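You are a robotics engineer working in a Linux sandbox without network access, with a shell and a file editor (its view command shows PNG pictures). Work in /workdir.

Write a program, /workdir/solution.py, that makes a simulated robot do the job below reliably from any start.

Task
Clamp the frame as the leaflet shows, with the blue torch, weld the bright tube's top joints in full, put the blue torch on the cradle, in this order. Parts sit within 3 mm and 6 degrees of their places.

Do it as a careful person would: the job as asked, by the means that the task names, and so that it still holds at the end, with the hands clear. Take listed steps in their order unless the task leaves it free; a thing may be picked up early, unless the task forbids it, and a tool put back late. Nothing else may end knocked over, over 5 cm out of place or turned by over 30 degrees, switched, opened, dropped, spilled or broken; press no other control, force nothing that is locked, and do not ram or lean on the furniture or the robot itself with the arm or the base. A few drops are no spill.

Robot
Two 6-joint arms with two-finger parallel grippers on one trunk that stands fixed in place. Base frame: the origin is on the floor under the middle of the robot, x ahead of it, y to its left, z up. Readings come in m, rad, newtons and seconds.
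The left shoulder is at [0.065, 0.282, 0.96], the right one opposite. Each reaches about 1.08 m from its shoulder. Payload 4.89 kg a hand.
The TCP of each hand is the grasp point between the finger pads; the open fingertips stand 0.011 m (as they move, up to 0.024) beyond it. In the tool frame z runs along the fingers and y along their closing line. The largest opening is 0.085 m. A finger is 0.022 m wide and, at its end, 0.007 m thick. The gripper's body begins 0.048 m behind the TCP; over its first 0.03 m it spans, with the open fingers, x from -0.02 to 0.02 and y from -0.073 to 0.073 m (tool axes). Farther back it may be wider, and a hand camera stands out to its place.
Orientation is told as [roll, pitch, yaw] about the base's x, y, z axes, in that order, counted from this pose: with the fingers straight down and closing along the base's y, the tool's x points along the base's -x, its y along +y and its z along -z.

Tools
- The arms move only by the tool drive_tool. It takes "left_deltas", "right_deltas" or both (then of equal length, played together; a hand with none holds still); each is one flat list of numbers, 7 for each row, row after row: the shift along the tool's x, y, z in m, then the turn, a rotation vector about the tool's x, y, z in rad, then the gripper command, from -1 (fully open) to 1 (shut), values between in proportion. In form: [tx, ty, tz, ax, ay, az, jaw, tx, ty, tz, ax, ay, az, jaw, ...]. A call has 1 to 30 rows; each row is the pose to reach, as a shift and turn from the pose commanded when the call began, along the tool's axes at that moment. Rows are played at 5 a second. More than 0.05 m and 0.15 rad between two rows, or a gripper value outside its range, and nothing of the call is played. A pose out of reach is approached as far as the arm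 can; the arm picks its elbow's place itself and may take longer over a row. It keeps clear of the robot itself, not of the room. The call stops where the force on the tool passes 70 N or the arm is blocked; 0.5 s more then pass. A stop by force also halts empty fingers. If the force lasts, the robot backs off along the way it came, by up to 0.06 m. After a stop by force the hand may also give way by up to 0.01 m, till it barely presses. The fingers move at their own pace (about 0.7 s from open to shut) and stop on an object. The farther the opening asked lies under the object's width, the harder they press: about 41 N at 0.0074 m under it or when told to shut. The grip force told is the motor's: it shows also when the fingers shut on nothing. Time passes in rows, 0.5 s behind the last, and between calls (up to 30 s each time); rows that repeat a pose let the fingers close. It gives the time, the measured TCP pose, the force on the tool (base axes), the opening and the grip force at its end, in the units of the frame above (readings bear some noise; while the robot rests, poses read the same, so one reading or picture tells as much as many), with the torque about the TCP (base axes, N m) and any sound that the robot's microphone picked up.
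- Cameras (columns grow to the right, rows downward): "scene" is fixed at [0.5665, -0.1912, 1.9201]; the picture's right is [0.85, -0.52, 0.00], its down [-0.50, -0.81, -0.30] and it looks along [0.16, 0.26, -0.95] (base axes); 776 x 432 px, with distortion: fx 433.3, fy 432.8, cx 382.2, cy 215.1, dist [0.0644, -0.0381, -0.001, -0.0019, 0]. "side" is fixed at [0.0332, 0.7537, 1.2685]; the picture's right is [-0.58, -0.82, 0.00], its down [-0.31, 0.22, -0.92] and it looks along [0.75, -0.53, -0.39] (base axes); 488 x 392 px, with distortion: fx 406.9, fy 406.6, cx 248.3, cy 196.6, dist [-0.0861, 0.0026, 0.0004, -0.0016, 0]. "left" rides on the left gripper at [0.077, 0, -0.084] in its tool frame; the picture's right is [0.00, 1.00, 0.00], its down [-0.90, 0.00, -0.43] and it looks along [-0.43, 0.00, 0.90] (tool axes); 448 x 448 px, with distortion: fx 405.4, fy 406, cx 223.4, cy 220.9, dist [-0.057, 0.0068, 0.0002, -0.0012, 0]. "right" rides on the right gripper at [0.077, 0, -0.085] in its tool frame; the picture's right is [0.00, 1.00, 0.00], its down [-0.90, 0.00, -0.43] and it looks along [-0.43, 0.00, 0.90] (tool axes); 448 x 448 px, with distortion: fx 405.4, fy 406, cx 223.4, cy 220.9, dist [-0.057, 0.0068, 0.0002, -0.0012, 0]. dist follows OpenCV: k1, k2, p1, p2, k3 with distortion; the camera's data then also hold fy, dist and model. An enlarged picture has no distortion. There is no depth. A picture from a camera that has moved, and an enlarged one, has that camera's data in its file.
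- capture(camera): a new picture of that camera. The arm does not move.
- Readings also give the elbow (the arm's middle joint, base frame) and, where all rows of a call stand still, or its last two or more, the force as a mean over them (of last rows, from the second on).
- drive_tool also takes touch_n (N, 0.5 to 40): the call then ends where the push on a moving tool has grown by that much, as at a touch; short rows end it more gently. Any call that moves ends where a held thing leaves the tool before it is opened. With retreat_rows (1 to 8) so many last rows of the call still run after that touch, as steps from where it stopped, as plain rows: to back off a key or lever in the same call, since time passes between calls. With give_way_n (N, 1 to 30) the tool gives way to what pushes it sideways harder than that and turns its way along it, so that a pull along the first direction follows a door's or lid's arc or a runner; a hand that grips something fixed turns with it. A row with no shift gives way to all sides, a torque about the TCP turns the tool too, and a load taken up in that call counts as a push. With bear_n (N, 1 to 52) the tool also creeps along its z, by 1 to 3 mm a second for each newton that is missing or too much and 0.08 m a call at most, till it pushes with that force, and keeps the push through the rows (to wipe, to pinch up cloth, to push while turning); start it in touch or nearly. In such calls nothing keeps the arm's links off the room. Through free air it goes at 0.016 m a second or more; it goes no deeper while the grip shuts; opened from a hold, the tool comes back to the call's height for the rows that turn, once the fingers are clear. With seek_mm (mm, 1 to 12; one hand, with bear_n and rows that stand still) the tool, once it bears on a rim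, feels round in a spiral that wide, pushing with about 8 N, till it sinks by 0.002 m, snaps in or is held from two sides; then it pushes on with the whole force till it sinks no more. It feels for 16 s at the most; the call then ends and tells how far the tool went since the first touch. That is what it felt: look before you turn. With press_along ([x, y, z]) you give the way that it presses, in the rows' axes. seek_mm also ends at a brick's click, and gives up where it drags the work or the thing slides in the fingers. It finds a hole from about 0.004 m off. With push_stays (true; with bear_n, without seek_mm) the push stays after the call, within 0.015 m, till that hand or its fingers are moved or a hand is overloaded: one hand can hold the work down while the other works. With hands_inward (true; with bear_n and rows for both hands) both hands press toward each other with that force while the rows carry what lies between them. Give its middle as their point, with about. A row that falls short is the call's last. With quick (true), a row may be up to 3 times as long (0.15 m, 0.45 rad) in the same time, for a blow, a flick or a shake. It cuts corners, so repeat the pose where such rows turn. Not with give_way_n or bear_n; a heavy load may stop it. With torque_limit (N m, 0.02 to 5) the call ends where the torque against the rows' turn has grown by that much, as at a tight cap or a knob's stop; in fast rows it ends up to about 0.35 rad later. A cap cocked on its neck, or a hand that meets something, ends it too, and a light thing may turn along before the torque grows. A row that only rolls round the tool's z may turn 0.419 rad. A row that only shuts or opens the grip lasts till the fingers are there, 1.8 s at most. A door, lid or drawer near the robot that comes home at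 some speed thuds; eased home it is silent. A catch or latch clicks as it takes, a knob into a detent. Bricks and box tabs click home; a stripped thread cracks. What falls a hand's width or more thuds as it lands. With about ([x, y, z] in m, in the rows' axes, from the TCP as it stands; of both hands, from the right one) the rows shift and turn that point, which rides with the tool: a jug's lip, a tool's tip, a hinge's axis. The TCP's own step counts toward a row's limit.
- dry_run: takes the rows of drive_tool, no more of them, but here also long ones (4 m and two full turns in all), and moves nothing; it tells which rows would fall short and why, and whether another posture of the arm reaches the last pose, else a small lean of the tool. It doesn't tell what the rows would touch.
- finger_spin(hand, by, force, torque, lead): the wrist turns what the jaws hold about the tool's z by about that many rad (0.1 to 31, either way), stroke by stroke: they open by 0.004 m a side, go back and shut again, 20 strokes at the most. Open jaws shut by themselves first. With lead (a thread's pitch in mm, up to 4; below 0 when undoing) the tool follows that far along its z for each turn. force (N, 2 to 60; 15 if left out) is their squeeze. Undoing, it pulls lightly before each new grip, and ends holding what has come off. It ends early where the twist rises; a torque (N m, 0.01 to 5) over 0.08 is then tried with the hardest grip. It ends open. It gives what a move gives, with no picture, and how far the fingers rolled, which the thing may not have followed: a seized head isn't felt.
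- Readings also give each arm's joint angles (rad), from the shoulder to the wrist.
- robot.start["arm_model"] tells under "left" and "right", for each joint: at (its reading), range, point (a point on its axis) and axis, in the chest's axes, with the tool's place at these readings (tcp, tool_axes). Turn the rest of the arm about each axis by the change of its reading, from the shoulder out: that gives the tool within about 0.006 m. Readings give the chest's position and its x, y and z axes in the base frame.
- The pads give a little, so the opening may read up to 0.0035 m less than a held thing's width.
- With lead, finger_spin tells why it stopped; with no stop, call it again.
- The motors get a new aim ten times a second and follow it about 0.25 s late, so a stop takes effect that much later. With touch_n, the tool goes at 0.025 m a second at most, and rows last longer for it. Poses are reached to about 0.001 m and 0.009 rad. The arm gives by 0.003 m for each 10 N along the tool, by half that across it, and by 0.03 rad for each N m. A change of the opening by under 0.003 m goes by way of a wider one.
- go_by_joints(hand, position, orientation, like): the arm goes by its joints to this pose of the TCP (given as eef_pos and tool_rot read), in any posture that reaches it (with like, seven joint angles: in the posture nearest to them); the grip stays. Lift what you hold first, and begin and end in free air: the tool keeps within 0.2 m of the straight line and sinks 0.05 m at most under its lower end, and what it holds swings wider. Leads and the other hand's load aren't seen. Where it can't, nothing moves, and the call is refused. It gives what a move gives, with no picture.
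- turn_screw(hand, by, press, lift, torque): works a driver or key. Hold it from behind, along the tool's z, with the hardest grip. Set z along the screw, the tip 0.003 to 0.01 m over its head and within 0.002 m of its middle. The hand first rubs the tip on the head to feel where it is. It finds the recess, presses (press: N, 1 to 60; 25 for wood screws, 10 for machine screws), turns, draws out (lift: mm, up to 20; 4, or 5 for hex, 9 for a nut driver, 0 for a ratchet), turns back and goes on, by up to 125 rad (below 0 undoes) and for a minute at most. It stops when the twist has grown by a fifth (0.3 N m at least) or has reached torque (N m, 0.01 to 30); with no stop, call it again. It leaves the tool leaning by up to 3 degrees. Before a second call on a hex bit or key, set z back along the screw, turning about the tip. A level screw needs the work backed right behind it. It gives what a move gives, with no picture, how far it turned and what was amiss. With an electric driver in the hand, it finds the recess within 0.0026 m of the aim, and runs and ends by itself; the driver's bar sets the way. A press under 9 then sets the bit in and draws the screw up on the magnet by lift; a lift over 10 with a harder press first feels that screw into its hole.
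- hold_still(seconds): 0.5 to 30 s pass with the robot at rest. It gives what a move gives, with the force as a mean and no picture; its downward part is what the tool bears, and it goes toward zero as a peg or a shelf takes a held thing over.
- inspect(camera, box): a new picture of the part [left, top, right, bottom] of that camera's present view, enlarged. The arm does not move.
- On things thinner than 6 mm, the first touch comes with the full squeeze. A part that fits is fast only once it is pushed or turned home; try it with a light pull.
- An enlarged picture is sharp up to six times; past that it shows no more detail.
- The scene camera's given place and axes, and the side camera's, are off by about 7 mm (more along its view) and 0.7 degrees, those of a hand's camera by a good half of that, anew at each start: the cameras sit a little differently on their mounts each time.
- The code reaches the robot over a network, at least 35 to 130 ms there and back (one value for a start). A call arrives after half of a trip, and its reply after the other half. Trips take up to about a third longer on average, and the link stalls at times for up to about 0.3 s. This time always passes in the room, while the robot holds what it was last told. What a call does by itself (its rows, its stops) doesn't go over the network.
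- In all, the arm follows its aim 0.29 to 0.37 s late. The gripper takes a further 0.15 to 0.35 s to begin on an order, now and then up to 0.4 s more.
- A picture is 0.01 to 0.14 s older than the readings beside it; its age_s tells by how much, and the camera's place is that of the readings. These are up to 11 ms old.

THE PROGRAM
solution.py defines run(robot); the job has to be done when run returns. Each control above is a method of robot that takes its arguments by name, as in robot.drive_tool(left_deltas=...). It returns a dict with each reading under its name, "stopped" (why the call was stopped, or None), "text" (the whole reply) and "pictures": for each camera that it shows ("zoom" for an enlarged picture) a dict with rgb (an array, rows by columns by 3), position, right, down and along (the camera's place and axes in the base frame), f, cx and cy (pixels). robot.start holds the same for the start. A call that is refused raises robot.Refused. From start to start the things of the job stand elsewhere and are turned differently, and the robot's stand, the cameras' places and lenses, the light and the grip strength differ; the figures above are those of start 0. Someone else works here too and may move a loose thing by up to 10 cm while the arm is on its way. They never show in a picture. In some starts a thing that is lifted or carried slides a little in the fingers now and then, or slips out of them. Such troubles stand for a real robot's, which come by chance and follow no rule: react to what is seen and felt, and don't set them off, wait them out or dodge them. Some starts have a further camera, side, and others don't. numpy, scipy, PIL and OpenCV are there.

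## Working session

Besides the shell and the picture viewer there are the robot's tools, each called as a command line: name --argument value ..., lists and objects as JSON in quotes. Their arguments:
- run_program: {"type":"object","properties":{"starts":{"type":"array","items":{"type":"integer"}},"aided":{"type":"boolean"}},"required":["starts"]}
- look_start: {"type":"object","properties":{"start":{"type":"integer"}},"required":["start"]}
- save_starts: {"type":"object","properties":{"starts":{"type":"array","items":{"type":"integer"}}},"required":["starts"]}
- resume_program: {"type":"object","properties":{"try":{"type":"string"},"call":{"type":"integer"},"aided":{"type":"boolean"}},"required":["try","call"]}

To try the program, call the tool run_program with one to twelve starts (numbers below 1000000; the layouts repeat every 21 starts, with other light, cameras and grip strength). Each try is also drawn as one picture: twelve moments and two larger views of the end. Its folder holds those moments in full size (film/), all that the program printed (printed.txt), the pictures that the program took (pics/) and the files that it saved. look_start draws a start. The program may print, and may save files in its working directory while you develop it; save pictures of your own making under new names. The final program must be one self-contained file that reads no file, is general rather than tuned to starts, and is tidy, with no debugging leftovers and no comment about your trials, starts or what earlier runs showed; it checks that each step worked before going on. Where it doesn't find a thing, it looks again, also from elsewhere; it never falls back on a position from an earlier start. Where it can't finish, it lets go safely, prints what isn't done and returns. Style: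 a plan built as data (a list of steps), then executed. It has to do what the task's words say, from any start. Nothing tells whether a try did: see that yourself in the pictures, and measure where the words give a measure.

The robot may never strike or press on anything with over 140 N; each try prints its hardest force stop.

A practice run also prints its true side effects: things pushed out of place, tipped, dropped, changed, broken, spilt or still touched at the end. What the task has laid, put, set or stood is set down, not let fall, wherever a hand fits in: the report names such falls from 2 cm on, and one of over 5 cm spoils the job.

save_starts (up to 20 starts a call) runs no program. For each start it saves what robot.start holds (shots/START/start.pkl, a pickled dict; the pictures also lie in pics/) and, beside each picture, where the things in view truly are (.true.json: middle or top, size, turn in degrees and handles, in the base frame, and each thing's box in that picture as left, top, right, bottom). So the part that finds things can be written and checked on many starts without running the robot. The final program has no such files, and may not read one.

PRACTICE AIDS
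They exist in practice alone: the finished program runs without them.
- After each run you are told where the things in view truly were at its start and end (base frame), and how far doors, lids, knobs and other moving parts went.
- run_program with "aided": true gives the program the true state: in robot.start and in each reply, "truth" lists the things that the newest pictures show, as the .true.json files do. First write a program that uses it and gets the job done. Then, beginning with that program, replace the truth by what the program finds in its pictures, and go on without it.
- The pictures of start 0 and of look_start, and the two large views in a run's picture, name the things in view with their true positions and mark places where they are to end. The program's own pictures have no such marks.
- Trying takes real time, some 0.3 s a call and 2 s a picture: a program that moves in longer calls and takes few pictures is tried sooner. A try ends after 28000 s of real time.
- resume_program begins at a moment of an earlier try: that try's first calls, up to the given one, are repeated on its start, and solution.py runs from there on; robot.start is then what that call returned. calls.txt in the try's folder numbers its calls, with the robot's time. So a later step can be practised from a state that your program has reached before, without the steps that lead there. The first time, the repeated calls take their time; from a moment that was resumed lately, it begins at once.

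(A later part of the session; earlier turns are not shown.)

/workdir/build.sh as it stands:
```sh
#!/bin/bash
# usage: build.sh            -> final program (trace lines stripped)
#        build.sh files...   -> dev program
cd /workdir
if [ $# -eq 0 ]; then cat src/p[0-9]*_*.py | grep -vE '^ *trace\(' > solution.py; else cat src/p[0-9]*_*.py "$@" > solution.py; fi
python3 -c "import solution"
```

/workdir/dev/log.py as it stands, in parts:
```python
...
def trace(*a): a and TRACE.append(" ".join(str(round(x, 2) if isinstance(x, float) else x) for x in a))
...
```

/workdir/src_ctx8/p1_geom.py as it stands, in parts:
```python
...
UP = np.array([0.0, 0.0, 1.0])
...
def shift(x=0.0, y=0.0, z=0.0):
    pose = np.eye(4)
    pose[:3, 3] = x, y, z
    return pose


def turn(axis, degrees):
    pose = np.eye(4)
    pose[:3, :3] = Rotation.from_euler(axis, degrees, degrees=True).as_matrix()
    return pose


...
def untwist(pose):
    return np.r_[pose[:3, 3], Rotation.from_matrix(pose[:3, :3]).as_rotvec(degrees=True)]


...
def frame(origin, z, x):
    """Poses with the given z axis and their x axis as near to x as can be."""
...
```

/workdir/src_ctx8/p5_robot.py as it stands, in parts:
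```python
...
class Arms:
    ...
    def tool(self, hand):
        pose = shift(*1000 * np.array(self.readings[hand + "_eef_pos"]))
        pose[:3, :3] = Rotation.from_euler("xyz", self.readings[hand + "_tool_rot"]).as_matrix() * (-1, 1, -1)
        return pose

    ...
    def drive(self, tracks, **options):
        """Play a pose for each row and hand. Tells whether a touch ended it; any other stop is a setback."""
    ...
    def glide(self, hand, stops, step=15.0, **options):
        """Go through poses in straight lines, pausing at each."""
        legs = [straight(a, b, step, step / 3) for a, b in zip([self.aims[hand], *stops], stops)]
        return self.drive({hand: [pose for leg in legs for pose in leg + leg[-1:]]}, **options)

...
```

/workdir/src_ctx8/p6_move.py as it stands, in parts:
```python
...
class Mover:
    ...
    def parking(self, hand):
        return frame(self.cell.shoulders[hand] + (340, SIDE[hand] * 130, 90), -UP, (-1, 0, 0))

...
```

```bash
cd /workdir; cat src/p7_survey.py src/p8_fit.py
```

```text
# --------------------------------------------------------------------------------- knowing the cell

STOCK = {NEST: 4, BEAM: 2, TUBE: 1, TORCH: 1}
WORKTOP = ((-245, 270), (-560, 640))      # the part of the table on which parts are looked for
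ON_A_LEVEL = (4, 3, 0.1, 0.05, 0.05, 1.5)   # the slack of a bar that lies flat, in its own axes


class Surveyor(Mover):
    """Finds the fixture and the things around it."""

    def in_bench(self, points):
        return apply(self.cell.bench, points)

    def blockers(self, but=None):
        """What may hide a part from a camera."""
        return np.concatenate([self.cell.bench @ grown(PLATE[None], -1), self.cell.obstacles(but)[3:]])

    def yellow(self, but=None):
        nests = [part.boxes() for part in self.cell.loose + self.cell.fitted if part.kind is NEST and part is not but]
        return np.concatenate([grown(self.cell.cradle_boxes(), 4), *nests])

    def looks(self):
        """Views of the worktop, each with its camera: from overhead first, then from the hands, held high."""
        self.park(*HANDS)
        yield "scene", self.view("scene")
        for hand in HANDS:
            for y in (140, 400):
                if self.try_travel(hand, self.cell.bench @ frame((-170, SIDE[hand] * y, 360), -UP, (-1, 0, 0))):
                    yield hand, self.view(hand)
            self.park(hand)

    def find_fixture(self):
        """Find the plate, and the leaflet and the cradle beside it; calibrate all cameras by the plate's holes."""
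        cell = self.cell
        found = next(filter(None, (find_holes(view, WITHIN_REACH, 450) for _, view in self.looks())), None)
        if found is None:
            raise Setback("the fixture plate is not in sight")
        cell.bench = found[2]
        self.find_leaflet()
        self.find_cradle()
        sightings = self.sight_holes("scene", 60)
        for hand in HANDS:
            earlier = []
            for roll in (-10, -100, 0, 90, -60, 50):
                if len(earlier) < 4 and self.vantage(hand, self.in_bench(HOLES), (300, 340), earlier, roll=roll):
                    new = self.sight_holes(hand, 25)
                    earlier += [view for _, view, _, _ in new]
                    sightings += new
            self.park(hand)
        if len(sightings) < 6:
            raise Setback("the cameras do not see the plate's holes")
        bench, corrections, error = calibrate(sightings, cell.bench)
        trace("calibration", len(sightings), error, untwist(bench), {k: untwist(v) for k, v in corrections.items()})
        if error > 0.5 or not set(HANDS) <= set(corrections):
            raise Setback("the cameras do not agree on the plate's holes")
        for camera, correction in corrections.items():
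            self.cameras.mounts[camera] = self.cameras.mounts[camera] @ correction
        cell.leaflet, cell.bench = bench @ inv(cell.bench) @ cell.leaflet, bench
        self.find_cradle()

    def find_leaflet(self):
        for _, view in self.looks():
            foot, clear = leaflet_foot(Chart([view], self.cell.bench @ shift(z=TABLE_Z), (125, 440), (-200, 640), 2.0))
            trace("leaflet", clear, untwist(inv(self.cell.bench) @ foot))
            if clear > 0.5:
                self.cell.leaflet = foot @ LEAFLET
                return
        raise Setback("the leaflet's stand is not in sight")

    def find_cradle(self):
        """The cradle stands under the torch, which lies on it at first."""
        cell = self.cell
        for camera, view in self.looks():
            pose = torch_from_above(Chart([view], cell.bench @ shift(z=CRADLE_HEIGHT), *WORKTOP, 2.0), cell.leaflet)
            if pose is not None:
                view = self.view(camera, Part(TORCH, pose).corners(), 30)
                found = search([view], TORCH.shape, pose, cell.leaflet, (4, 3, 0.1, 0.1, 0.1, 1.5), pose)
                trace("cradle", camera, found.support, untwist(inv(cell.bench) @ pose), untwist(inv(cell.bench) @ found.pose))
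                if found.support > 0.4:
                    cell.cradle = found.pose
                    cell.loose = [Part(TORCH, found.pose, 1.0)]
                    return
        raise Setback("the torch is not in sight")

    def sight_holes(self, camera, margin):
        view = self.view(camera, self.in_bench(HOLES), margin)
        found = find_holes(view, self.cell.bench, 170)
        return [] if found is None else [(camera, view, *found[:2])]

    def overhead_views(self):
        self.park(*HANDS)
        return [self.view("scene", self.in_bench([(x, y + dy, TABLE_Z) for x in WORKTOP[0] for dy in (-205, 205)]))
                for y in (-355, 40, 435)]

    def missing(self, kind):
        return STOCK[kind] - sum(part.kind is kind for part in self.cell.loose + self.cell.fitted)

    def survey(self):
        """Bring the list of loose parts up to date; what the camera overhead misses, the hands look for."""
        cell, views = self.cell, self.overhead_views()
        cell.loose = [part for part in cell.loose if not self.has_moved(part, clearest(views, part.centre))]
        self.spot(views)
        if any(map(self.missing, STOCK)):
            for camera, view in self.looks():
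                if camera in HANDS:
                    self.spot([view])

    def has_moved(self, part, view):
        """Whether a view shows that a part is not where it was."""
        blockers = self.blockers(part)
        if view.shows(part.corners(), blockers).mean() < 0.3:
            return False
        found = fit([view], part.kind.shape, part.pose, blockers, (1, 1, 0.5, 1, 1, 1), reaches=(1.5, 1, 0.8))
        trace("   unmoved", part.kind.name, round(found.support, 2), round(found.length), untwist(inv(part.pose) @ found.pose))
        return found.support < 0.5 or apart(found.pose, part.pose)[0] > 1.5 + part.doubt

    def spot(self, views):
        """Add the missing parts that the views show to the list."""
        chart = Chart(views, self.cell.bench @ shift(z=TABLE_Z + 25), *WORKTOP, 1.5)
        for kind, spot in ((TORCH, self.spot_torch), (NEST, self.spot_nest), (TUBE, self.spot_bar), (BEAM, self.spot_bar)):
            while self.missing(kind) and (part := spot(views, chart, kind)):
                self.cell.loose.append(part)

    def on_ground(self, views, point, height):
        """The clearest view of a charted point, and where its ray is at a height over the table or the plate."""
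        view = clearest(views, point)
        over_plate = inside(point[None], self.cell.bench @ grown(PLATE[None], 2) @ np.diag([1, 1, 9, 1])).any()
        return view, view.on_level(view.project(point), self.cell.bench[2, 3] + height + (0 if over_plate else TABLE_Z))

    def spot_torch(self, views, chart, kind):
        pose = torch_from_above(chart, self.cell.leaflet)
        if pose is None:
            return None
        view, middle = self.on_ground(views, apply(pose, HANDLE_MIDDLE), 16.5)
        cradled = apply(self.cell.cradle, HANDLE_MIDDLE)
        if norm(view.on_level(view.project(middle), cradled[2]) - cradled) < 12:
            return Part(kind, self.cell.cradle, 3.0)
        return Part(kind, shift(*middle - apply(pose, HANDLE_MIDDLE)) @ pose, 30.0)

    def spot_nest(self, views, chart, kind):
        point, share = yellowest(chart, np.concatenate([grown(self.yellow(), 3), self.cell.bench @ BACKDROP, self.cell.leaflet]))
        if share < 0.25:
            return None
        view, point = self.on_ground(views, point, 21)
        found, merit = find_nest([view], point, self.blockers(), self.yellow(), ON_ITS_PINS, (6, 6, 1, 2, 2, 15))
        trace("   nest", apply(inv(self.cell.bench), point), round(share, 2), round(found.support, 2), round(merit, 2))
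        return Part(kind, found.pose, 3.0)

    def spot_bar(self, views, chart, kind):
        best = (0.15, None)
        for score, pose in bar_poses(chart, kind, grown(self.cell.obstacles()[2:], 2), 4):
            if score > best[0]:
                view, centre = self.on_ground(views, pose[:3, 3], 12.5)
                pose[:3, 3] = centre
                found = search([view], kind.shape, pose, self.blockers(), ON_A_LEVEL, pose)
                trace("  ", kind.name, apply(inv(self.cell.bench), found.pose[:3, 3]), round(score, 2), round(found.support, 2), round(found.length))
                best = max(best, (score * found.support, Part(kind, found.pose, 2.0)), key=lambda option: option[0])
        return best[1]

    def close_views(self, part, hand):
        """Two views of a part from different sides."""
        views, points = [], part.corners()
        for hand in (hand, OTHER[hand]):
            for _ in range(2):
                if len(views) < 2 and self.vantage(hand, points, part.kind.ranges, views, part):
                    views.append(self.view(hand, points, 45))
        if not views:
            raise Setback(f"no camera gets to see the {part.kind.name}")
        return views

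    def examine(self, part):
        """Measure a loose part, and those next to it, from close by."""
        hand = "left" if part.centre[1] > 0 else "right"
        self.park(OTHER[hand])
        views, blockers = self.close_views(part, hand), self.blockers(part)
        found = None
        for found in self.guesses(part, views, blockers):
            trace("   examine", part.kind.name, round(found.support, 2), round(found.length), untwist(inv(part.pose) @ found.pose), apply(inv(self.cell.bench), found.pose[:3, 3]))
            if found.support > 0.55:
                break
        else:
            self.cell.loose.remove(part)
            raise Setback(f"the {part.kind.name} is not where it was seen")
        part.pose, part.doubt = found.pose, 0.5
        for other in self.cell.loose:
            if other.doubt > 1 and all(view.shows(other.corners()).mean() > 0.7 for view in views):
                found = fit(views, other.kind.shape, other.pose, self.blockers(other), (2, 2, 2, 3, 3, 3))
                if found.support > 0.6:
                    other.pose, other.doubt = found.pose, 1.0

    def guesses(self, part, views, blockers):
        """Fits of a part, with ever fewer assumptions on how it lies."""
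        if part.kind is NEST:
            for attitudes in (ON_ITS_PINS, ANY_WAY_UP):
                yield find_nest(views, part.centre, blockers, self.yellow(part), attitudes, (6, 6, 9, 15, 15, 15))[0]
        elif part.kind is TORCH:
            yield search(views, TORCH.shape, self.cell.cradle, blockers, (2, 2, 1, 0.1, 0.1, 0.5), self.cell.cradle)
            yield search(views, TORCH.shape, part.pose, blockers, (2, 2, 3, 4, 3, 1), part.pose)
        else:
            yield search(views, part.kind.shape, part.pose, blockers, ON_A_LEVEL, part.pose)
            yield find_propped_bar(views, part.kind, part.pose, blockers, self.cameras.mounts["scene"][:3, 3])


def clearest(views, point):
    """The view that has a point nearest to its middle."""
    return min(views, key=lambda view: np.abs(view.project(point) / view.size - 0.5).max() + hidden(view.eye, point[None], view.body)[0])


# ------------------------------------------------------------------------------- loading the fixture

IN_THE_PADS = ((4, 0.5, 4, 0.7, 6, 0.7), (10, 0.5, 8, 0.7, 14, 0.7))      # a held part's slack, firm and slid, in the tool's axes


class Fitter(Surveyor):
    """Takes the loose parts and seats them."""

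    def seat(self, kind, place):
        """Bring a part to its place, by way of the table where no one grasp does it."""
        cell, goal = self.cell, self.cell.bench @ place
        for _ in range(5):
            if any(np.allclose(part.pose, goal) for part in cell.fitted):
                return
            self.survey()
            parts = sorted((part for part in cell.loose if part.kind is kind), key=lambda part: cell.effort(part, goal))
            if not parts:
                raise Setback(f"no loose {kind.name} is in sight")
            for part in parts:
                self.examine(part)
                if self.accept(part, goal):
                    return
                transfer = cell.next_transfer(part, part.pose, goal)
                if transfer:
                    break
            else:
                self.slide_free(parts, goal)
                continue
            trace("  transfer", transfer.hand, "final" if transfer.final else "stage", round(transfer.cost, 1), transfer.width, transfer.opening, untwist(transfer.grasp))
            self.pick(part, transfer)
            part = self.put(transfer.hand, transfer.target, transfer.final)
            if transfer.final and self.check(part, goal):
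                return
        raise Setback(f"the {kind.name} does not get to its place")

    def check_frame(self, seats):
        """Look at the fitted bars once more, and seat again any that has been pushed from its place."""
        self.park(*HANDS)
        for part in [part for part in self.cell.fitted if part.kind is not NEST]:
            if self.has_moved(part, self.view("scene", part.corners(), 25)):
                self.cell.fitted.remove(part)
                self.cell.loose.append(Part(part.kind, part.pose, 2.0))
        for kind, place in seats:
            self.seat(kind, place)

    def accept(self, part, goal):
        """Count a part as fitted if it sits in its place."""
        if not any(np.all(np.less(apart(part.pose @ symmetry, goal), (2.2, 4))) for symmetry in part.kind.symmetries):
            return False
        self.cell.loose.remove(part)
        self.cell.fitted.append(Part(part.kind, goal))
        return True

    def check(self, part, goal):
        views = [self.view(hand, part.corners(), 20) for hand in HANDS if norm(self.arms.aims[hand][:3, 3] - part.centre) < 450]
        found = fit(views, part.kind.shape, goal, self.blockers(part), (1.5, 1.5, 1.5, 0.2, 1, 1), goal)
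        trace("  check", round(found.support, 2), round(found.length), untwist(inv(part.pose) @ found.pose))
        part.pose = found.pose
        return found.support > 0.45 and self.accept(part, goal)

    def slide_free(self, parts, goal):
        """Drag or push one of the parts over the table to where a hand can lift it."""
        cell, arms = self.cell, self.arms
        for part in parts:
            slide = cell.slide(part, goal)
            if slide:
                hand, opening, way_in, tools, end = slide
                trace("  slide", hand, opening, untwist(inv(cell.bench) @ part.pose), untwist(inv(cell.bench) @ end), untwist(inv(part.pose) @ way_in[-1]))
                self.approach(hand, opening, way_in, part)
                cell.loose.remove(part)
                arms.grip(hand, 0)
                blocked = arms.drive({hand: tools + tools[-1:]}, touch_n=20)
                trace("  slid over", blocked, arms.opening(hand), arms.force(hand))
                arms.grip(hand, opening)
                arms.glide(hand, [shift(*4 * unit((tools[0] - tools[-1])[:3, 3])) @ arms.aims[hand]])
                cell.loose.append(Part(part.kind, part.pose if blocked else end, 3.0))
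                if blocked:
                    raise Setback(f"the {part.kind.name} does not slide")
                return
        raise Setback(f"no hand can take a {parts[0].kind.name}")

    def approach(self, hand, opening, way_in, part=None):
        """Go in gently; where it is for a loose part, after a last look that this is still there."""
        self.park(OTHER[hand])
        self.arms.grip(hand, opening)
        self.travel(hand, way_in[0])
        if part and self.has_moved(part, self.view(hand, part.corners(), 15)):
            self.cell.loose.remove(part)
            raise Setback(f"the {part.kind.name} has moved")
        if self.arms.glide(hand, way_in[1:], 5, touch_n=8):
            self.arms.glide(hand, way_in[:1], 8)
            raise Setback("the hand met something on its way in")

    def pick(self, part, transfer):
        hand, arms = transfer.hand, self.arms
        way_in, way_out = self.cell.pick_ways(part, transfer)
        self.approach(hand, transfer.opening, [*way_in, transfer.source @ transfer.grasp], part)
        arms.grip(hand, 0)
        trace("  grip", arms.opening(hand), arms.force(hand), arms.readings[hand + "_wrist_torque"], untwist(inv(transfer.source @ transfer.grasp) @ arms.tool(hand)))
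        self.cell.loose.remove(part)
        if not -3.5 < arms.opening(hand) - transfer.width < 4:
            arms.grip(hand, transfer.opening)
            arms.glide(hand, way_in[::-1])
            raise Setback(f"the fingers did not close well on the {part.kind.name}")
        self.loads[hand] = Part(part.kind, inv(transfer.grasp))
        if arms.glide(hand, way_out[:1], 4, touch_n=25):
            raise Setback(f"the {part.kind.name} does not come up")
        arms.glide(hand, way_out[1:])

    def measure_load(self, hand, helped):
        """See how a part sits in the fingers, with the other hand's camera too if it is to be helped."""
        load = self.loads[hand]
        for slack in IN_THE_PADS:
            held = Part(load.kind, self.arms.tool(hand) @ load.pose)
            views = [self.view(hand, held.corners(), 15)]
            if helped and self.vantage(OTHER[hand], held.corners(), load.kind.ranges, views):
                views.append(self.view(OTHER[hand], held.corners(), 35))
            tool = self.arms.tool(hand)
            near, far = (method(views, load.kind.shape, held.pose, self.blockers(), slack, tool) for method in (fit, search))
            found = far if far.support > near.support + (0.03 if views[1:] else 0.12) else near
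            trace("  load", len(views), round(found.support, 2), round(found.length), untwist(inv(tool) @ found.pose @ inv(load.pose)), found.spread)
            if found.support > 0.42:
                load.pose = inv(tool) @ found.pose
                if load.kind is TORCH:      # flat pads hold it midway between them and square to their closing line
                    load.pose = frame(*(load.pose[:3, column] * (1, 0, 1) for column in (3, 2, 0)))
                return
        raise Setback(f"the {load.kind.name} is not seen in the fingers")

    def hover(self, hand, target):
        """Hold the load over a target; tells whether that can be done as it sits in the fingers."""
        tool = target @ inv(self.loads[hand].pose)
        way = self.cell.place_way(hand, tool, self.riding(hand), self.obstacles(hand), 0.0)
        if way is None:
            return self.park(OTHER[hand]) and self.hover(hand, target)
        if np.any(np.greater(apart(self.arms.aims[hand], way[-1]), (14, 12))):
            if not self.try_travel(hand, way[0]):
                return False
            way = way[1:]
        if way:
            self.arms.glide(hand, way[-1:] if len(way) > 2 else way)
        return True

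    def put(self, hand, target, precisely):
        """Set the load down at the target and let go of it."""
        arms, load = self.arms, self.loads[hand]
        for _ in range(3):
            if not self.hover(hand, target):
                break
            self.measure_load(hand, precisely or load.kind is not NEST)
            if not self.hover(hand, target):
                break
            tool = target @ inv(load.pose)
            if self.lower(hand, tool, load.kind.entry) < (1.5 if precisely and load.kind is not TORCH else 5):
                return self.release(hand)
            arms.glide(hand, [shift(z=HOVER) @ tool])
        raise Setback(f"the {load.kind.name} cannot be put in its place as it is held")

    def lower(self, hand, tool, entry):
        """Go down till the load bears, and tell how far short of the tool pose that is."""
        arms = self.arms
        arms.glide(hand, [shift(z=entry) @ tool], 6)
        trace("  above", untwist(arms.tool(hand) @ inv(tool))[3:], arms.tool(hand)[:3, 3] - tool[:3, 3], arms.force(hand))
        touched = arms.glide(hand, [shift(z=-6) @ tool], 3, touch_n=9)
        trace("  lowered", touched, untwist(arms.tool(hand) @ inv(tool))[3:], arms.tool(hand)[:3, 3] - tool[:3, 3], arms.force(hand), arms.readings[hand + "_wrist_torque"])
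        if not touched:
            arms.glide(hand, [arms.tool(hand)])
        return arms.tool(hand)[2, 3] - tool[2, 3]

    def release(self, hand):
        arms, load = self.arms, self.loads[hand]
        part = Part(load.kind, arms.tool(hand) @ load.pose, 0.5)
        self.loads[hand] = None
        self.cell.loose.append(part)
        arms.grip(hand, arms.opening(hand) + RELEASE_PLAY)
        arms.glide(hand, [shift(z=HOVER) @ arms.aims[hand]], 8)
        return part

    def put_aside(self, hand):
        """Set the load down at a free place that suits the way it is held."""
        cell, load = self.cell, self.loads[hand]
        self.park(OTHER[hand])
        for rest in load.kind.rests:
            places, room = cell.resting_places(load, rest)
            places = np.concatenate([places @ symmetry for symmetry in load.kind.symmetries])
            tools = places @ inv(load.pose)
            costs = (cell.ease(hand, tools) - np.tile(room, len(load.kind.symmetries)) / 25
                     + norm(tools[:, :3, 3] - self.arms.aims[hand][:3, 3], axis=1) / 300
                     + np.abs(cell.posture(hand, tools).roll) / 200)
            for index in np.argsort(costs)[:60:5]:
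                if np.isfinite(costs[index]) and self.hover(hand, shift(z=8) @ places[index]):
                    self.lower(hand, shift(z=-8) @ tools[index], HOVER)
                    self.release(hand)
                    return
        raise Setback(f"no place to put the {load.kind.name} down")

    def free_hands(self):
        """Forget a load that has slipped out, and put down one that an earlier attempt left in a hand; keep the torch."""
        for hand, load in self.loads.items():
            if load and self.arms.opening(hand) < 2:
                self.loads[hand] = None
            elif load and load.kind is not TORCH:
                self.put_aside(hand)
```

```bash
cd /workdir; cat dev/log.py dev/main.py dev/dv.py; grep -n "off aim" runs/032_start63/trace.txt | cut -c1-200 | head -60; ls runs/032_start63; head -c 1500 runs/032_start63/calls.txt
```

```text
import pickle, time, traceback
np.set_printoptions(precision=2, suppress=True, linewidth=200)
import builtins
TRACE = []
def trace(*a): a and TRACE.append(" ".join(str(round(x, 2) if isinstance(x, float) else x) for x in a))
def print(*a): trace(*a); builtins.print(*a)
OFF_AIM = 1.8
LOG = []; TAG = [""]; TRUTH = {}
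class Spy:
    "records truth and the time"
    def __init__(s, robot): s.r = robot; s.start = robot.start; s.Refused = robot.Refused; s.truth = robot.start.get("truth"); s.t = 0; s.calls = 0
    def __getattr__(s, name):
        def call(**kw):
            r = getattr(s.r, name)(**kw); s.calls += 1
            if r.get("truth"): s.truth = r["truth"]
            if "t" in r: s.t = r["t"]
            odd = [x for x in r["text"].split("\n") if not x.startswith(("left_", "right_", "t:", "chest")) and "joints allow" not in x and x.strip()]
            if name != "inspect" and odd and not (len(odd) == 1 and "as much as was asked" in odd[0]): trace("   [%s t=%s]" % (name, s.t), " | ".join(odd)[:400])
            return r
        return call
_view = Mover.view
def view(self, camera, points=None, margin=0.0):
    v = _view(self, camera, points, margin)
    LOG.append(dict(tag=TAG[0], camera=camera, rgb=cv2.imencode(".png", v.image.astype(np.uint8))[1], f=v.focal, cx=v.centre[0] + .5, cy=v.centre[1] + .5, pose=v.pose, body=v.body,
                    truth=self.arms.robot.truth, tools={h: self.arms.tool(h) for h in HANDS}, openings={h: self.arms.opening(h) for h in HANDS}, bench=self.cell.bench, t=self.arms.robot.t,
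                    loose=[(p.kind.name, p.pose, p.doubt) for p in self.cell.loose], fitted=[(p.kind.name, p.pose, p.doubt) for p in self.cell.fitted],
                    loads={h: p and (p.kind.name, p.pose) for h, p in self.loads.items()}, points=points, levers=dict(self.cell.levers)))
    v.number = len(LOG) - 1
    return v
Mover.view = view
def save_log(): open("trace.txt", "w").write("\n".join(TRACE) + "\n"); pickle.dump(LOG, open("log.pkl", "wb"))
def true_pose(t):
    T = shift(*np.array(t["centre"]) * 1000)
    if t["name"] == "yellow nest": return T @ turn("z", t["yaw"] - 90) @ shift(-2.95, 0, -4.5), NEST
    return T @ shift(z=0.5) @ turn("z", t["yaw"]), BEAM if t["name"] == "dark beam" else TUBE


import base64, copy
STATES = {}
KINDS = {k.name: k for k in STOCK}
def snapshot(job):
    c = job.cell; P = lambda p: p and (p.kind.name, p.pose, p.doubt)
    return dict(shoulders=c.shoulders, bench=c.bench, leaflet=c.leaflet, levers=dict(c.levers), cradle=c.cradle, loose=[P(p) for p in c.loose], fitted=[P(p) for p in c.fitted],
                loads={h: P(p) for h, p in job.loads.items()}, aims=dict(job.arms.aims), sags=dict(job.arms.sags), clicks=job.arms.clicks, asked=dict(job.arms.asked), mounts=dict(job.cameras.mounts),
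                lenses={n: dict(f=l["f"], cx=l["cx"], cy=l["cy"], rgb=np.zeros(np.shape(l["rgb"])[:2] + (0,))) for n, l in job.cameras.lenses.items()},
                readings={k: v for k, v in job.arms.readings.items() if k not in ("pictures", "truth")}, offset=c.tube_offset, extra={k: copy.deepcopy(v) for k, v in vars(job).items() if k not in ("arms", "cameras", "cell", "loads")})
def restore(cls, robot, S):
    job = cls.__new__(cls); P = lambda p: p and Part(KINDS[p[0]], p[1], p[2])
    job.arms = a = Arms.__new__(Arms); a.robot, a.readings, a.aims, a.asked = robot, S["readings"], S["aims"], S["asked"]
    a.clicks = S.get("clicks", 0); job.begun = set(); a.sags = S.get("sags") or {h: np.eye(4) for h in HANDS}
    job.cameras = k = Cameras.__new__(Cameras); k.robot, k.arms, k.lenses, k.mounts = robot, a, S["lenses"], S["mounts"]
    job.cell = c = Cell(S["shoulders"]); c.bench, c.leaflet, c.levers, c.cradle = (S[n] for n in ("bench", "leaflet", "levers", "cradle"))
    c.loose, c.fitted = [P(p) for p in S["loose"]], [P(p) for p in S["fitted"]]; job.loads = {h: P(p) for h, p in S["loads"].items()}
    if "torch" in S: c.cradle = c.bench @ shift(80, -370, 59) @ turn("z", 90); c.loose.append(Part(TORCH, c.cradle, 1.0))
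    c.tube_offset = S.get("offset", 0.0); vars(job).update(S["extra"]); return job
def mark(job, n, tag):
    STATES[n] = dict(snapshot(job), calls=job.arms.robot.calls); TAG[0] = tag; trace("==", n, tag, "call", job.arms.robot.calls, "view", len(LOG), job.arms.robot.t)
JOB = [c for c in list(globals().values()) if isinstance(c, type) and issubclass(c, Mover)][-1]
def run(robot):
    spy = Spy(robot); t0 = time.time(); first = 0
    if "RESUMES" in globals():
        first, S = pickle.loads(base64.b64decode(min(RESUMES, key=lambda r: abs(r[0] - robot.start["t"]))[1])); job = restore(JOB, spy, S); spy.calls = S.get("calls", 0)
    else: job = JOB(spy)
    try:
        if "experiment" in globals(): experiment(job)
        else:
          for number, step in list(enumerate(PLAN))[first:globals().get("LAST_STEP")]:
            STATES[number] = dict(snapshot(job), calls=spy.calls); TAG[0] = step[0]
            trace("== %d %s   call %d view %d t %.0f real %.0f" % (number, step[0], spy.calls, len(LOG), spy.t, time.time() - t0))
            if not carry_out(job, *step): print("NOT DONE"); break
          else: STATES[number + 1] = dict(snapshot(job), calls=spy.calls); print("== end   call %d t %.0f real %.0f" % (spy.calls, spy.t, time.time() - t0))
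    except Exception:
        trace(traceback.format_exc()); builtins.print(traceback.format_exc()[-300:])
    save_log(); pickle.dump(STATES, open("states.pkl", "wb"))
"dev helpers: load modules, draw overlays"
import glob,json,time,sys,pickle
trace=lambda *a: print(*[round(x,2) if isinstance(x,float) else x for x in a])
for f in sorted(glob.glob('src/p[0-9]*_*.py')): exec(compile(open(f).read(),f,'exec'))
np.set_printoptions(precision=1,suppress=True,linewidth=200)
CUBE=np.array(list(itertools.product((-1,1),repeat=3)),float)
CE=[(i,j) for i in range(8) for j in range(i) if np.abs(CUBE[i]-CUBE[j]).sum()==2]
def pj(pose,f,c,P):
    q=apply(inv(pose),P); return f*q[...,:2]/q[...,2:]+c,q[...,2]
def draw_boxes(im,pose,f,c,boxes,col=(0,255,0),S=2):
    for b in boxes:
        uv,z=pj(pose,f,c,apply(b,CUBE))
        if z.min()<10: continue
        uv=(uv+.5)*S-.5
        for i,j in CE: cv2.line(im,tuple((uv[i]*16).astype(int).tolist()),tuple((uv[j]*16).astype(int).tolist()),col,1,cv2.LINE_AA,4)
def big(rgb,S=2,g=0.75): return cv2.resize((255*(np.asarray(rgb)[...,::-1]/255.)**g).astype(np.uint8),None,fx=S,fy=S,interpolation=cv2.INTER_CUBIC)
def hcat(ims):
    h=max(i.shape[0] for i in ims); return np.hstack([np.pad(i,((0,h-i.shape[0]),(0,4),(0,0))) for i in ims])
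def vcat(ims):
    w=max(i.shape[1] for i in ims); return np.vstack([np.pad(i,((0,4),(0,w-i.shape[1]),(0,0))) for i in ims])
def grid(ims,n): return vcat([hcat(ims[i:i+n]) for i in range(0,len(ims),n)])
HE9={'left':np.array([-0.8,-2.3,-2.3,*np.degrees([0.0033,-0.0013,-0.002])]),'right':np.array([-3.8,-0.3,5.2,*np.degrees([0.006,-0.0050,0.0005])])}
def picpose(c): return frame(np.array(c['position'])*1000,c['along'],c['right'])
def loadpic(path):
    c=json.load(open(path[:-4]+'.json')); c['rgb']=cv2.imread(path)[...,::-1].copy(); return c
CAMERA_MOUNT = shift(77, 0, -84.3) @ turn("z", 90) @ turn("x", -25.5)
def loadlog(run):
    L=pickle.load(open(glob.glob(f'runs/{run}/log.pkl')[0],'rb'))
    for e in L:
        e['rgb']=cv2.imdecode(e['rgb'],1); e['view']=View(e,e['pose'],e['body'])
    return L
def true_pose(t):
    T = shift(*np.array(t["centre"]) * 1000)
    if t["name"] == "yellow nest": return T @ turn("z", t["yaw"] - 90) @ shift(-2.95, 0, -4.5), NEST
    return T @ shift(z=0.5) @ turn("z", t["yaw"]), BEAM if t["name"] == "dark beam" else TUBE
def truths(L):
    seen={}
    for e in L:
        for t in e["truth"] or []:
            if t["name"] in ("yellow nest", "dark beam", "bright tube"): seen[tuple(t["centre"])] = t
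    return sorted(seen.values(),key=lambda t:t['centre'][1])
def draw_shape(im,view,shape,pose,S=2,col=(0,255,0),blockers=()):
    n,o,t=edge_runs(view,shape,pose,blockers)
    for p in ((view.project(apply(pose,shape.runs[n][:,::2].reshape(-1,3)))+.5)*S-.5): cv2.circle(im,tuple((p*16).astype(int).tolist()),10,col,-1,cv2.LINE_AA,4)
CRADLE_PLACE = shift(80, -370, 59) @ turn("z", 90)
def mkcell(bench):
    c=Cell({'left':np.array([60,420,960.]),'right':np.array([60,-420,960.])}); c.bench=bench; c.cradle=bench@CRADLE_PLACE; return c
def mkjob(bench):
    j=Surveyor.__new__(Surveyor); j.cell=mkcell(bench); j.loads=dict.fromkeys(HANDS); return j
KINDS={k.name:k for k in STOCK}
class FakeArms(Arms):
    def __init__(s,tools,openings):
        s.aims=dict(tools); s.asked=dict(openings); s.readings={}; s.tracks=[]
    def tool(s,h): return s.aims[h]
    def opening(s,h): return s.asked[h]
    def force(s,h): return np.zeros(3)
    def drive(s,tracks,**o):
        for h,t in tracks.items():
            for k,(a,b) in enumerate(zip([s.aims[h],*t],t)):
                d,an=apart(a,b)
                if d>49 or an>8.4: print('LONG ROW',h,k,len(t),round(d),round(an,1))
            if len(t): s.aims[h]=t[-1]; s.tracks.append((h,t))
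        return False
def job_at(run,n,base=None):
    L=loadlog(run); e=L[n]; S=pickle.load(open(f'runs/{base or run}/states.pkl','rb')); S=S[max(S)]
    j=JOBC.__new__(JOBC); j.cell=c=mkcell(e['bench']); c.leaflet=S['leaflet']; c.levers=e['levers']; c.shoulders=S['shoulders']
    c.loose=[Part(KINDS[k],p,d) for k,p,d in e['loose']]; c.fitted=[Part(KINDS[k],p,d) for k,p,d in e['fitted']]
    j.loads={h:l and Part(KINDS[l[0]],l[1]) for h,l in e['loads'].items()}; j.arms=FakeArms(e['tools'],e['openings'])
    j.cameras=Cameras.__new__(Cameras); j.cameras.mounts=S['mounts']; return j,L
JOBC=[c for c in list(globals().values()) if isinstance(c,type) and issubclass(c,Mover)][-1]
2:   off aim left [ 0.8  -1.6  -1.2   0.17 -0.11  0.17] [0. 0. 0. 0. 0. 0.] [-0.4 -0.7  0.2] 2.5
5:   off aim left [ 0.12  0.64 -1.7  -0.22  0.05  0.04] [ 0.56 -1.12 -0.84  0.12 -0.08  0.12] [ 0.1 -0.3 -0.3] 12.5
6:   off aim left [-1.42  0.13  1.58  0.02  0.06 -0.05] [ 0.65 -0.67 -2.03 -0.04 -0.04  0.15] [-0.6  0.7 -0.1] 17.0
7:   off aim left [-2.02  0.5   2.37 -0.16 -0.1  -0.26] [-0.35 -0.58 -0.93 -0.02  0.    0.11] [1.2 0.1 0.4] 22.5
8:   off aim left [ 2.59  0.28 -0.48  0.26  0.06 -0.05] [-1.76 -0.23  0.73 -0.13 -0.07 -0.07] [-0.2  0.  -0.2] 30.0
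9:   off aim left [-0.76  3.54 -0.83 -0.02 -0.28  0.07] [ 0.05 -0.04  0.39  0.05 -0.03 -0.1 ] [ 1.1 -0.3  0.8] 37.1
10:   off aim left [-1.7  -0.9  -1.3  -0.17 -0.    0.11] [-0.47  2.44 -0.18  0.03 -0.22 -0.05] [-0.4  0.  -0.3] 41.5
11:   off aim right [ 1.64 -0.13  1.73 -0.07  0.24 -0.08] [-0.42 -1.12 -0.28 -0.12 -0.2   0.08] [ 0.4  0.2 -0.4] 46.0
12:   off aim right [-2.9   1.3   0.7  -0.17 -0.17 -0.17] [ 0.75 -0.69 -0.54  0.07  0.1   0.06] [ 1.  -0.7 -0.1] 66.8
25:   off aim left [-1.2  -5.56 -0.56  0.12  0.57 -0.3 ] [-1.66  1.81 -1.1  -0.09 -0.22  0.03] [ 0.1 -0.1 -0.6] 90.6
26:   off aim left [ 2.36  2.    1.59  0.07 -0.18  0.25] [-2.49 -2.08 -1.49 -0.01  0.18 -0.18] [0.4 0.6 0.2] 95.1
31:   off aim left [-0.5   1.55  1.24  0.11 -0.11  0.23] [ 0.03 -1.29 -0.49 -0.04 -0.2  -0.05] [-0.1 -0.6 -0.4] 119.3
32:   off aim right [ 1.14  0.88 -2.18  0.07  0.07  0.11] [-1.28  0.21 -0.05 -0.05 -0.02 -0.07] [-0.7  0.1  0.7] 127.2
41:   off aim right [ 2.3   4.6  -2.7   0.34  0.    0.11] [-1.44  0.68 -1.12  0.12  0.07  0.13] [-0.5  0.   0.1] 159.8
42:   off aim right [ 0.8   0.5  -1.7  -0.17 -0.17  0.11] [ 0.16  3.91 -3.    0.37  0.07  0.21] [-0.5  0.   0.7] 160.9
50:   off aim left [-1.29 -4.5  -1.46  0.    0.11 -0.09] [-0.21 -0.38  0.91 -0.12 -0.    0.08] [0.2 0.  0. ] 166.7
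51:   off aim left [ 1.06  2.24 -0.03 -0.14 -0.13 -0.1 ] [-1.11 -3.54 -0.1  -0.12  0.08  0.02] [-0.3  0.4  0. ] 171.1
54:   off aim left [ 0.54  1.82 -0.2   0.35  0.14  0.22] [-0.21 -1.46 -0.11 -0.23 -0.03  0.  ] [0.4 0.1 0.6] 179.3
57:   off aim left [-0.66  1.19 -2.36  0.16 -0.15 -0.16] [ 0.77  0.76  0.86  0.    0.12 -0.01] [ 0.7  0.1 -1.3] 195.2
58:   off aim left [-2.13 -0.46  0.29 -0.36  0.03 -0.2 ] [ 0.31  1.59 -0.8   0.12  0.02 -0.12] [ 0.  -0.2 -1.3] 198.9
59:   off aim right [-2.42 -3.87  5.65 -0.24  0.31 -0.13] [ 0.72  4.27 -4.19  0.25 -0.05  0.29] [ 0.  -0.7 -0.7] 204.2
63:   off aim right [-1.57 -0.86  1.53 -0.16  0.31 -0.05] [-0.97  1.53 -0.25  0.07  0.17  0.2 ] [-1.1 -0.5  0.2] 213.6
69:   off aim left [-0.64  1.72 -2.87 -0.04 -0.14  0.2 ] [ 0.31 -0.42  0.27  0.    0.   -0.  ] [ 1.3  0.3 -0.3] 230.7
70:   off aim left [-2.1   1.4   0.4  -0.23  0.17 -0.17] [-0.14  0.79 -1.74 -0.03 -0.1   0.14] [0.5 0.8 0.5] 232.2
71:   off aim right [ 3.9   4.1  -7.7   0.63 -0.4   0.  ] [-2.06  0.92  0.82 -0.04  0.38  0.16] [-0.4  0.1 -0.1] 237.0
78:   off aim right [-2.46 -1.23  5.43 -0.11  0.4  -0.19] [ 0.62  3.8  -4.59  0.4   0.1   0.16] [ 0.2 -0.1 -0.3] 242.9
81:   off aim right [ 1.4   2.9  -4.9   0.29 -0.17  0.23] [-1.84  2.93 -1.58  0.19  0.36 -0.18] [-0.1 -0.1  0.4] 252.2
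82:   off aim left [ 4.39  0.5   1.26  0.05 -0.03  0.04] [-2.12  1.78 -1.45 -0.23  0.06  0.02] [-0.1 -0.1  0.7] 259.8
84:   off aim left [-1.56 -1.71  0.19  0.05 -0.03  0.04] [ 0.95  2.13 -0.57 -0.2   0.03  0.05] [-0.4 -0.5  0.5] 263.5
86:   off aim left [-1.64  1.84  0.19 -0.01 -0.03  0.04] [-0.08  0.31  0.05 -0.2  -0.02  0.11] [ 0.2 -0.1 -1.3] 269.1
87:   off aim left [ 0.32 -1.24 -1.64 -0.01 -0.2  -0.06] [-1.23  1.59  0.18 -0.21 -0.04  0.14] [-0.4 -0.2  0. ] 273.8
88:   off aim right [ 0.61 -2.66  6.61 -0.41  0.19  0.28] [-0.87  4.97 -5.01  0.39  0.24 -0.02] [0.2 0.8 0.2] 280.1
90:   off aim left [ 1.4  -1.45  0.48  0.24  0.08  0.15] [-1.81  1.17 -1.13 -0.05 -0.13  0.21] [-0.7  0.2 -0.9] 283.8
95:   off aim left [-0.7  -2.3   0.4   0.11  0.11 -0.11] [-0.48 -0.28  0.09  0.01  0.    0.05] [ 0.8  0.7 -0.3] 293.6
96:   off aim right [ 6.4   1.6  -2.4   0.29 -0.11  0.  ] [-0.43  3.08 -0.4   0.1   0.38  0.17] [ 0.6 -0.5 -0.1] 300.1
102:   off aim left [-1.6   1.7   1.54 -0.    0.17  0.19] [-0.97 -1.89  0.37  0.09  0.08 -0.03] [-0.4 -0.7 -0.1] 305.1
103:   off aim left [ 1.29  0.18 -2.19 -0.13 -0.2   0.08] [-2.09 -0.7   1.45  0.09  0.2   0.11] [ 0.3  0.3 -0.4] 309.5
108:   off aim left [-2.72 -1.35 -0.95 -0.05  0.33 -0.21] [-0.25  0.68 -0.21  0.05 -0.15  0.19] [ 0.2 -0.5 -0.9] 325.7
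109:   off aim left [ 3.08 -1.43  1.94 -0.   -0.2  -0.  ] [-2.15 -0.27 -0.89  0.01  0.09  0.04] [ 0.1  0.1 -0.6] 329.9
110:   off aim right [-4.41  0.54  5.55 -0.38  0.31  0.2 ] [ 4.04  4.22 -2.11  0.3   0.3   0.17] [ 0.6 -0.5  1.4] 335.0
116:   off aim left [-0.4   3.9   3.3   0.   -0.23  0.  ] [-0.17 -0.19 -0.18  0.1   0.    0.  ] [ 0.2 -0.3 -0.4] 349.2
117:   off aim right [ 4.8   2.3  -5.    0.4  -0.23 -0.11] [0.97 4.56 1.79 0.04 0.51 0.31] [-0.5  0.1  0.1] 353.9
122:   off aim left [-2.94  0.99 -2.1  -0.23  0.17  0.08] [-0.45  2.54  2.13  0.1  -0.16 -0.  ] [-0.8 -0.8  0.7] 358.7
123:   off aim left [ 1.79 -3.09 -0.39  0.1  -0.02  0.18] [-2.51  3.23  0.66 -0.06 -0.04  0.06] [-0.2 -0.1 -0.1] 362.4
128:   off aim left [ 0.01 -0.7   1.89  0.01  0.29 -0.14] [-0.6   0.69  0.5   0.05 -0.3   0.04] [ 0.2  0.1 -2.7] 377.5
129:   off aim left [ 0.9   0.71 -2.02 -0.11  0.11  0.11] [-0.6   0.19  1.82  0.05 -0.1  -0.06] [ 0.2  0.1 -2.4] 383.6
130:   off aim left [ 0.31 -1.22  1.98 -0.11  0.11  0.11] [ 0.04  0.69  0.41 -0.03 -0.02  0.02] [-0.2  0.  -2.6] 386.1
131:   off aim right [-3.33 -1.45  4.8  -0.08  0.38  0.16] [ 4.29  6.19 -1.74  0.32  0.35  0.23] [ 0.3 -0.9 -0.3] 390.3
135:   off aim left [-0.1  -1.29  1.41  0.    0.    0.  ] [-0.  0.  0.  0. -0. -0.] [0.  1.2 0. ] 400.4
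138:   off aim left [1.48 0.91 1.31 0.   0.   0.  ] [-0.07 -0.9   0.99  0.   -0.    0.  ] [-0.3  0.8 -0.4] 402.4
139:   off aim left [ 0.4  -2.1  -0.7   0.   -0.11  0.17] [ 0.97 -0.26  1.9   0.    0.    0.  ] [ 0.4 -0.1  0.4] 408.5
140:   off aim right [ 4.1   1.3  -4.3   0.29 -0.4   0.34] [1.98 5.15 1.63 0.26 0.62 0.34] [-0.2 -0.4 -0.2] 412.4
144:   off aim left [-2.13  3.97 -0.89 -0.09  0.1  -0.33] [ 1.25 -1.73  1.41  0.   -0.08  0.12] [-0.3 -0.1 -0.4] 416.8
145:   off aim left [ 1.7  -0.38 -2.99 -0.08 -0.12  0.22] [-0.25  1.05  0.78 -0.06 -0.01 -0.11] [ 1.1  0.9 -0.4] 420.1
148:   off aim left [ 0.2  -3.07  0.12  0.23 -0.02 -0.24] [ 1.1   0.87 -1.8  -0.14 -0.12  0.09] [-1.3 -0.1  0.1] 425.8
150:   off aim left [-1.94  2.19  0.82  0.11 -0.02  0.16] [ 1.25 -1.28 -1.71  0.02 -0.13 -0.08] [ 0.9 -0.1  0.1] 428.6
152:   off aim left [-0.5   2.18 -0.92  0.4  -0.06 -0.12] [-0.22 -1.19 -1.11 -0.15  0.11  0.1 ] [ 0.5  0.5 -2.1] 437.8
153:   off aim right [-2.84 -4.37  9.54 -0.39  0.44 -0.19] [ 4.81  6.09 -1.41  0.47  0.34  0.58] [0.4 0.4 0.7] 445.4
155:   off aim left [ 1.21 -0.4   2.48 -0.22  0.15 -0.06] [-0.28  0.1  -0.79  0.01 -0.01 -0.06] [ 0.6  0.5 -2.2] 450.9
160:   off aim left [-0.5   2.2   2.6   0.23  0.    0.  ] [-1.03  0.19 -0.51  0.    0.    0.  ] [ 0.6 -0.6  0.4] 464.9
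calls.txt
film
film.png
log.pkl
pics
printed.txt
solution.py
states.pkl
trace.txt
1 2.5 s drive_tool
2 5.7 s drive_tool
3 5.8 s inspect
4 6.1 s inspect
5 7.1 s inspect
6 7.3 s inspect
7 7.9 s inspect
8 12.5 s drive_tool
9 12.6 s inspect
10 17.0 s drive_tool
11 17.1 s inspect
12 22.5 s drive_tool
13 22.6 s inspect
14 30.0 s drive_tool
15 30.1 s inspect
16 37.1 s drive_tool
17 37.2 s inspect
18 41.5 s drive_tool
19 46.0 s drive_tool
20 46.1 s inspect
21 51.7 s drive_tool
22 51.8 s inspect
23 57.2 s drive_tool
24 57.3 s inspect
25 61.7 s drive_tool
26 61.8 s inspect
27 66.8 s drive_tool
28 67.4 s inspect
29 67.8 s inspect
30 68.4 s inspect
31 68.5 s inspect
32 68.7 s inspect
33 90.6 s drive_tool
34 90.7 s inspect
35 95.1 s drive_tool
36 95.2 s inspect
37 100.1 s drive_tool
38 104.4 s drive_tool
39 104.5 s inspect
40 107.2 s drive_tool
41 109.0 s drive_tool
42 110.7 s drive_tool
43 112.2 s drive_tool
44 119.3 s drive_tool
45 120.4 s drive_tool
46 120.4 s inspect
47 127.2 s drive_tool
48 127.3 s inspect
49 129.4 s drive_tool
50 130.9 s drive_tool
51 132.7 s drive_tool
52 134.0 s drive_tool
53 135.2 s drive_tool
54 135.2 s inspect
55 136.8 s drive_tool
56 136.8 s inspect
57 138.9 s drive_tool
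58 140.5 s drive_tool
59 142.8 s drive_tool
60 144.3 s drive_tool
61 146.2 s drive_tool
62 146.3 s inspect
63 146.4 s inspect
64 152.9 s drive_tool
65 159.8 s drive_tool
66 160.9 s drive_tool
67 161.0 s inspect
68 161.1 s inspect
69 161.2 s inspect
70 166.7 s drive_tool
71 166.8 s inspect
72 171.1 s drive_tool
73 171.2 s inspect
74 176.3 s drive_tool
75 179.3 s drive_tool
7
```

```bash
cd /workdir; cp -r src src_ctx9; cat > dev/exp.py <<'EOF'

def experiment(job):
    arms = job.arms
    def follow(hand, aim):
        if aim is None: trace("STOP"); arms.aims[hand] = arms.tool(hand)
        else: arms.aims[hand] = aim
    arms._follow = follow
    hand = "right"; cell = job.cell
    P = job.parking(hand)
    def go(goal, step=44, extra=1):
        leg = cell.leg(hand, arms.aims[hand], goal, step)
        arms.drive({hand: [*leg] + [leg[-1]] * extra})
        return untwist(inv(goal) @ arms.tool(hand))
    Q = shift(700, -150, 1050) @ turn("z", 60) @ turn("y", -25) @ frame((0, 0, 0), -UP, (-1, 0, 0))
    Q2 = shift(700, -300, 1050) @ frame((0, 0, 0), -UP, (-1, 0, 0))
    Q3 = P @ turn("z", 90)
    job.arms.drive({"left": cell.leg("left", arms.aims["left"], job.parking("left"), 44)})
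    for name, goal, extra in (("turn+shift", Q, 1), ("shift", Q2, 1), ("turn", Q3, 1), ("turn+shift, rest", Q, 5)):
        trace("--", name)
        for k in range(6):
            a = go(goal, extra=extra); b = go(P, extra=extra)
            trace(k, a, b)
    trace("-- still")
    for k in range(4):
        for _ in range(4): arms.drive({hand: [P] * 2})
        trace(k, untwist(inv(P) @ arms.tool(hand)))
    trace("-- other hand moves")
    for k in range(4):
        for g in (job.parking("left") @ shift(50), job.parking("left")) * 2: arms.glide("left", [g])
        trace(k, untwist(inv(P) @ arms.tool(hand)))
EOF
./build.sh dev/log.py dev/main.py dev/exp.py
```

```text
(no output)
```

run_program --starts '[63]' --aided true

```text
start 63: the program ran to its end; ended at 0 s after 0 calls; force stops 0; side effects: none; picture: runs/033_start63/film.png
truly, at the start (base frame, m): yellow nest middle [0.671, 0.374, 0.756], turned -94.0 degrees; yellow nest middle [0.637, 0.136, 0.754], turned 10.0 degrees; yellow nest middle [0.684, 0.306, 0.756], turned -89.0 degrees; yellow nest middle [0.771, -0.178, 0.756], turned -105.0 degrees; dark beam middle [0.833, 0.452, 0.752], turned 153.0 degrees; dark beam middle [0.915, 0.582, 0.752], turned -172.0 degrees; bright tube middle [0.677, 0.494, 0.752], turned 114.0 degrees; blue torch middle [0.925, -0.259, 0.806], turned -90.0 degrees; cradle top [0.925, -0.27, 0.813], turned -90.0 degrees; right fixture clamp arm middle [0.817, -0.018, 0.861], turned to 80.0 degrees (shut -2.0, open 82.0); right fixture clamp lever middle [0.817, -0.113, 0.833], turned to 60.0 degrees (shut 0.0, open 60.0); left fixture clamp arm middle [0.817, 0.218, 0.861], turned to 80.0 degrees (shut -2.0, open 82.0); left fixture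 clamp lever middle [0.817, 0.313, 0.833], turned to 60.0 degrees (shut 0.0, open 60.0); blue torch trigger middle [0.925, -0.24, 0.853], slid to -0.0 (shut 0.0, open 0.005)
truly, at the end (base frame, m): yellow nest middle [0.671, 0.374, 0.756], turned -94.0 degrees; yellow nest middle [0.637, 0.136, 0.754], turned 10.0 degrees; yellow nest middle [0.684, 0.306, 0.756], turned -89.0 degrees; yellow nest middle [0.771, -0.178, 0.756], turned -105.0 degrees; dark beam middle [0.833, 0.452, 0.752], turned 153.0 degrees; dark beam middle [0.915, 0.582, 0.752], turned -172.0 degrees; bright tube middle [0.677, 0.494, 0.752], turned 114.0 degrees; blue torch middle [0.925, -0.259, 0.806], turned -90.0 degrees; cradle top [0.925, -0.27, 0.813], turned -90.0 degrees; right fixture clamp arm middle [0.817, -0.018, 0.861], turned to 80.0 degrees (shut -2.0, open 82.0); right fixture clamp lever middle [0.817, -0.113, 0.833], turned to 60.0 degrees (shut 0.0, open 60.0); left fixture clamp arm middle [0.817, 0.218, 0.861], turned to 80.0 degrees (shut -2.0, open 82.0); left fixture clamp lever middle [0.817, 0.313, 0.833], turned to 60.0 degrees (shut 0.0, open 60.0); blue torch trigger middle [0.925, -0.24, 0.853], slid to -0.0 (shut 0.0, open 0.005)
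truly, parts that move: right fixture clamp arm turns from -2 (shut) to 82 (open) degrees: 80 at the start, 80 to 80 on the way, 80 at the end; right fixture clamp lever turns from 0 (shut) to 60 (open) degrees: 60 at the start, 60 to 60 on the way, 60 at the end; left fixture clamp arm turns from -2 (shut) to 82 (open) degrees: 80 at the start, 80 to 80 on the way, 80 at the end; left fixture clamp lever turns from 0 (shut) to 60 (open) degrees: 60 at the start, 60 to 60 on the way, 60 at the end; blue torch trigger slides from 0 (shut) to 5 (open) mm: -0 at the start, -0 to -0 on the way, -0 at the end
tart, end, 13))
  File "solution.py", line 528, in tools_at
    return frame(places, fingers, np.cos(roll) * neutral + np.sin(roll) * cross(fingers, neutral))
                                  ~~~~~~~~~~~~~^~~~~~~~~
ValueError: operands could not be broadcast together with shapes (13,4,0) (13,4,3)
```

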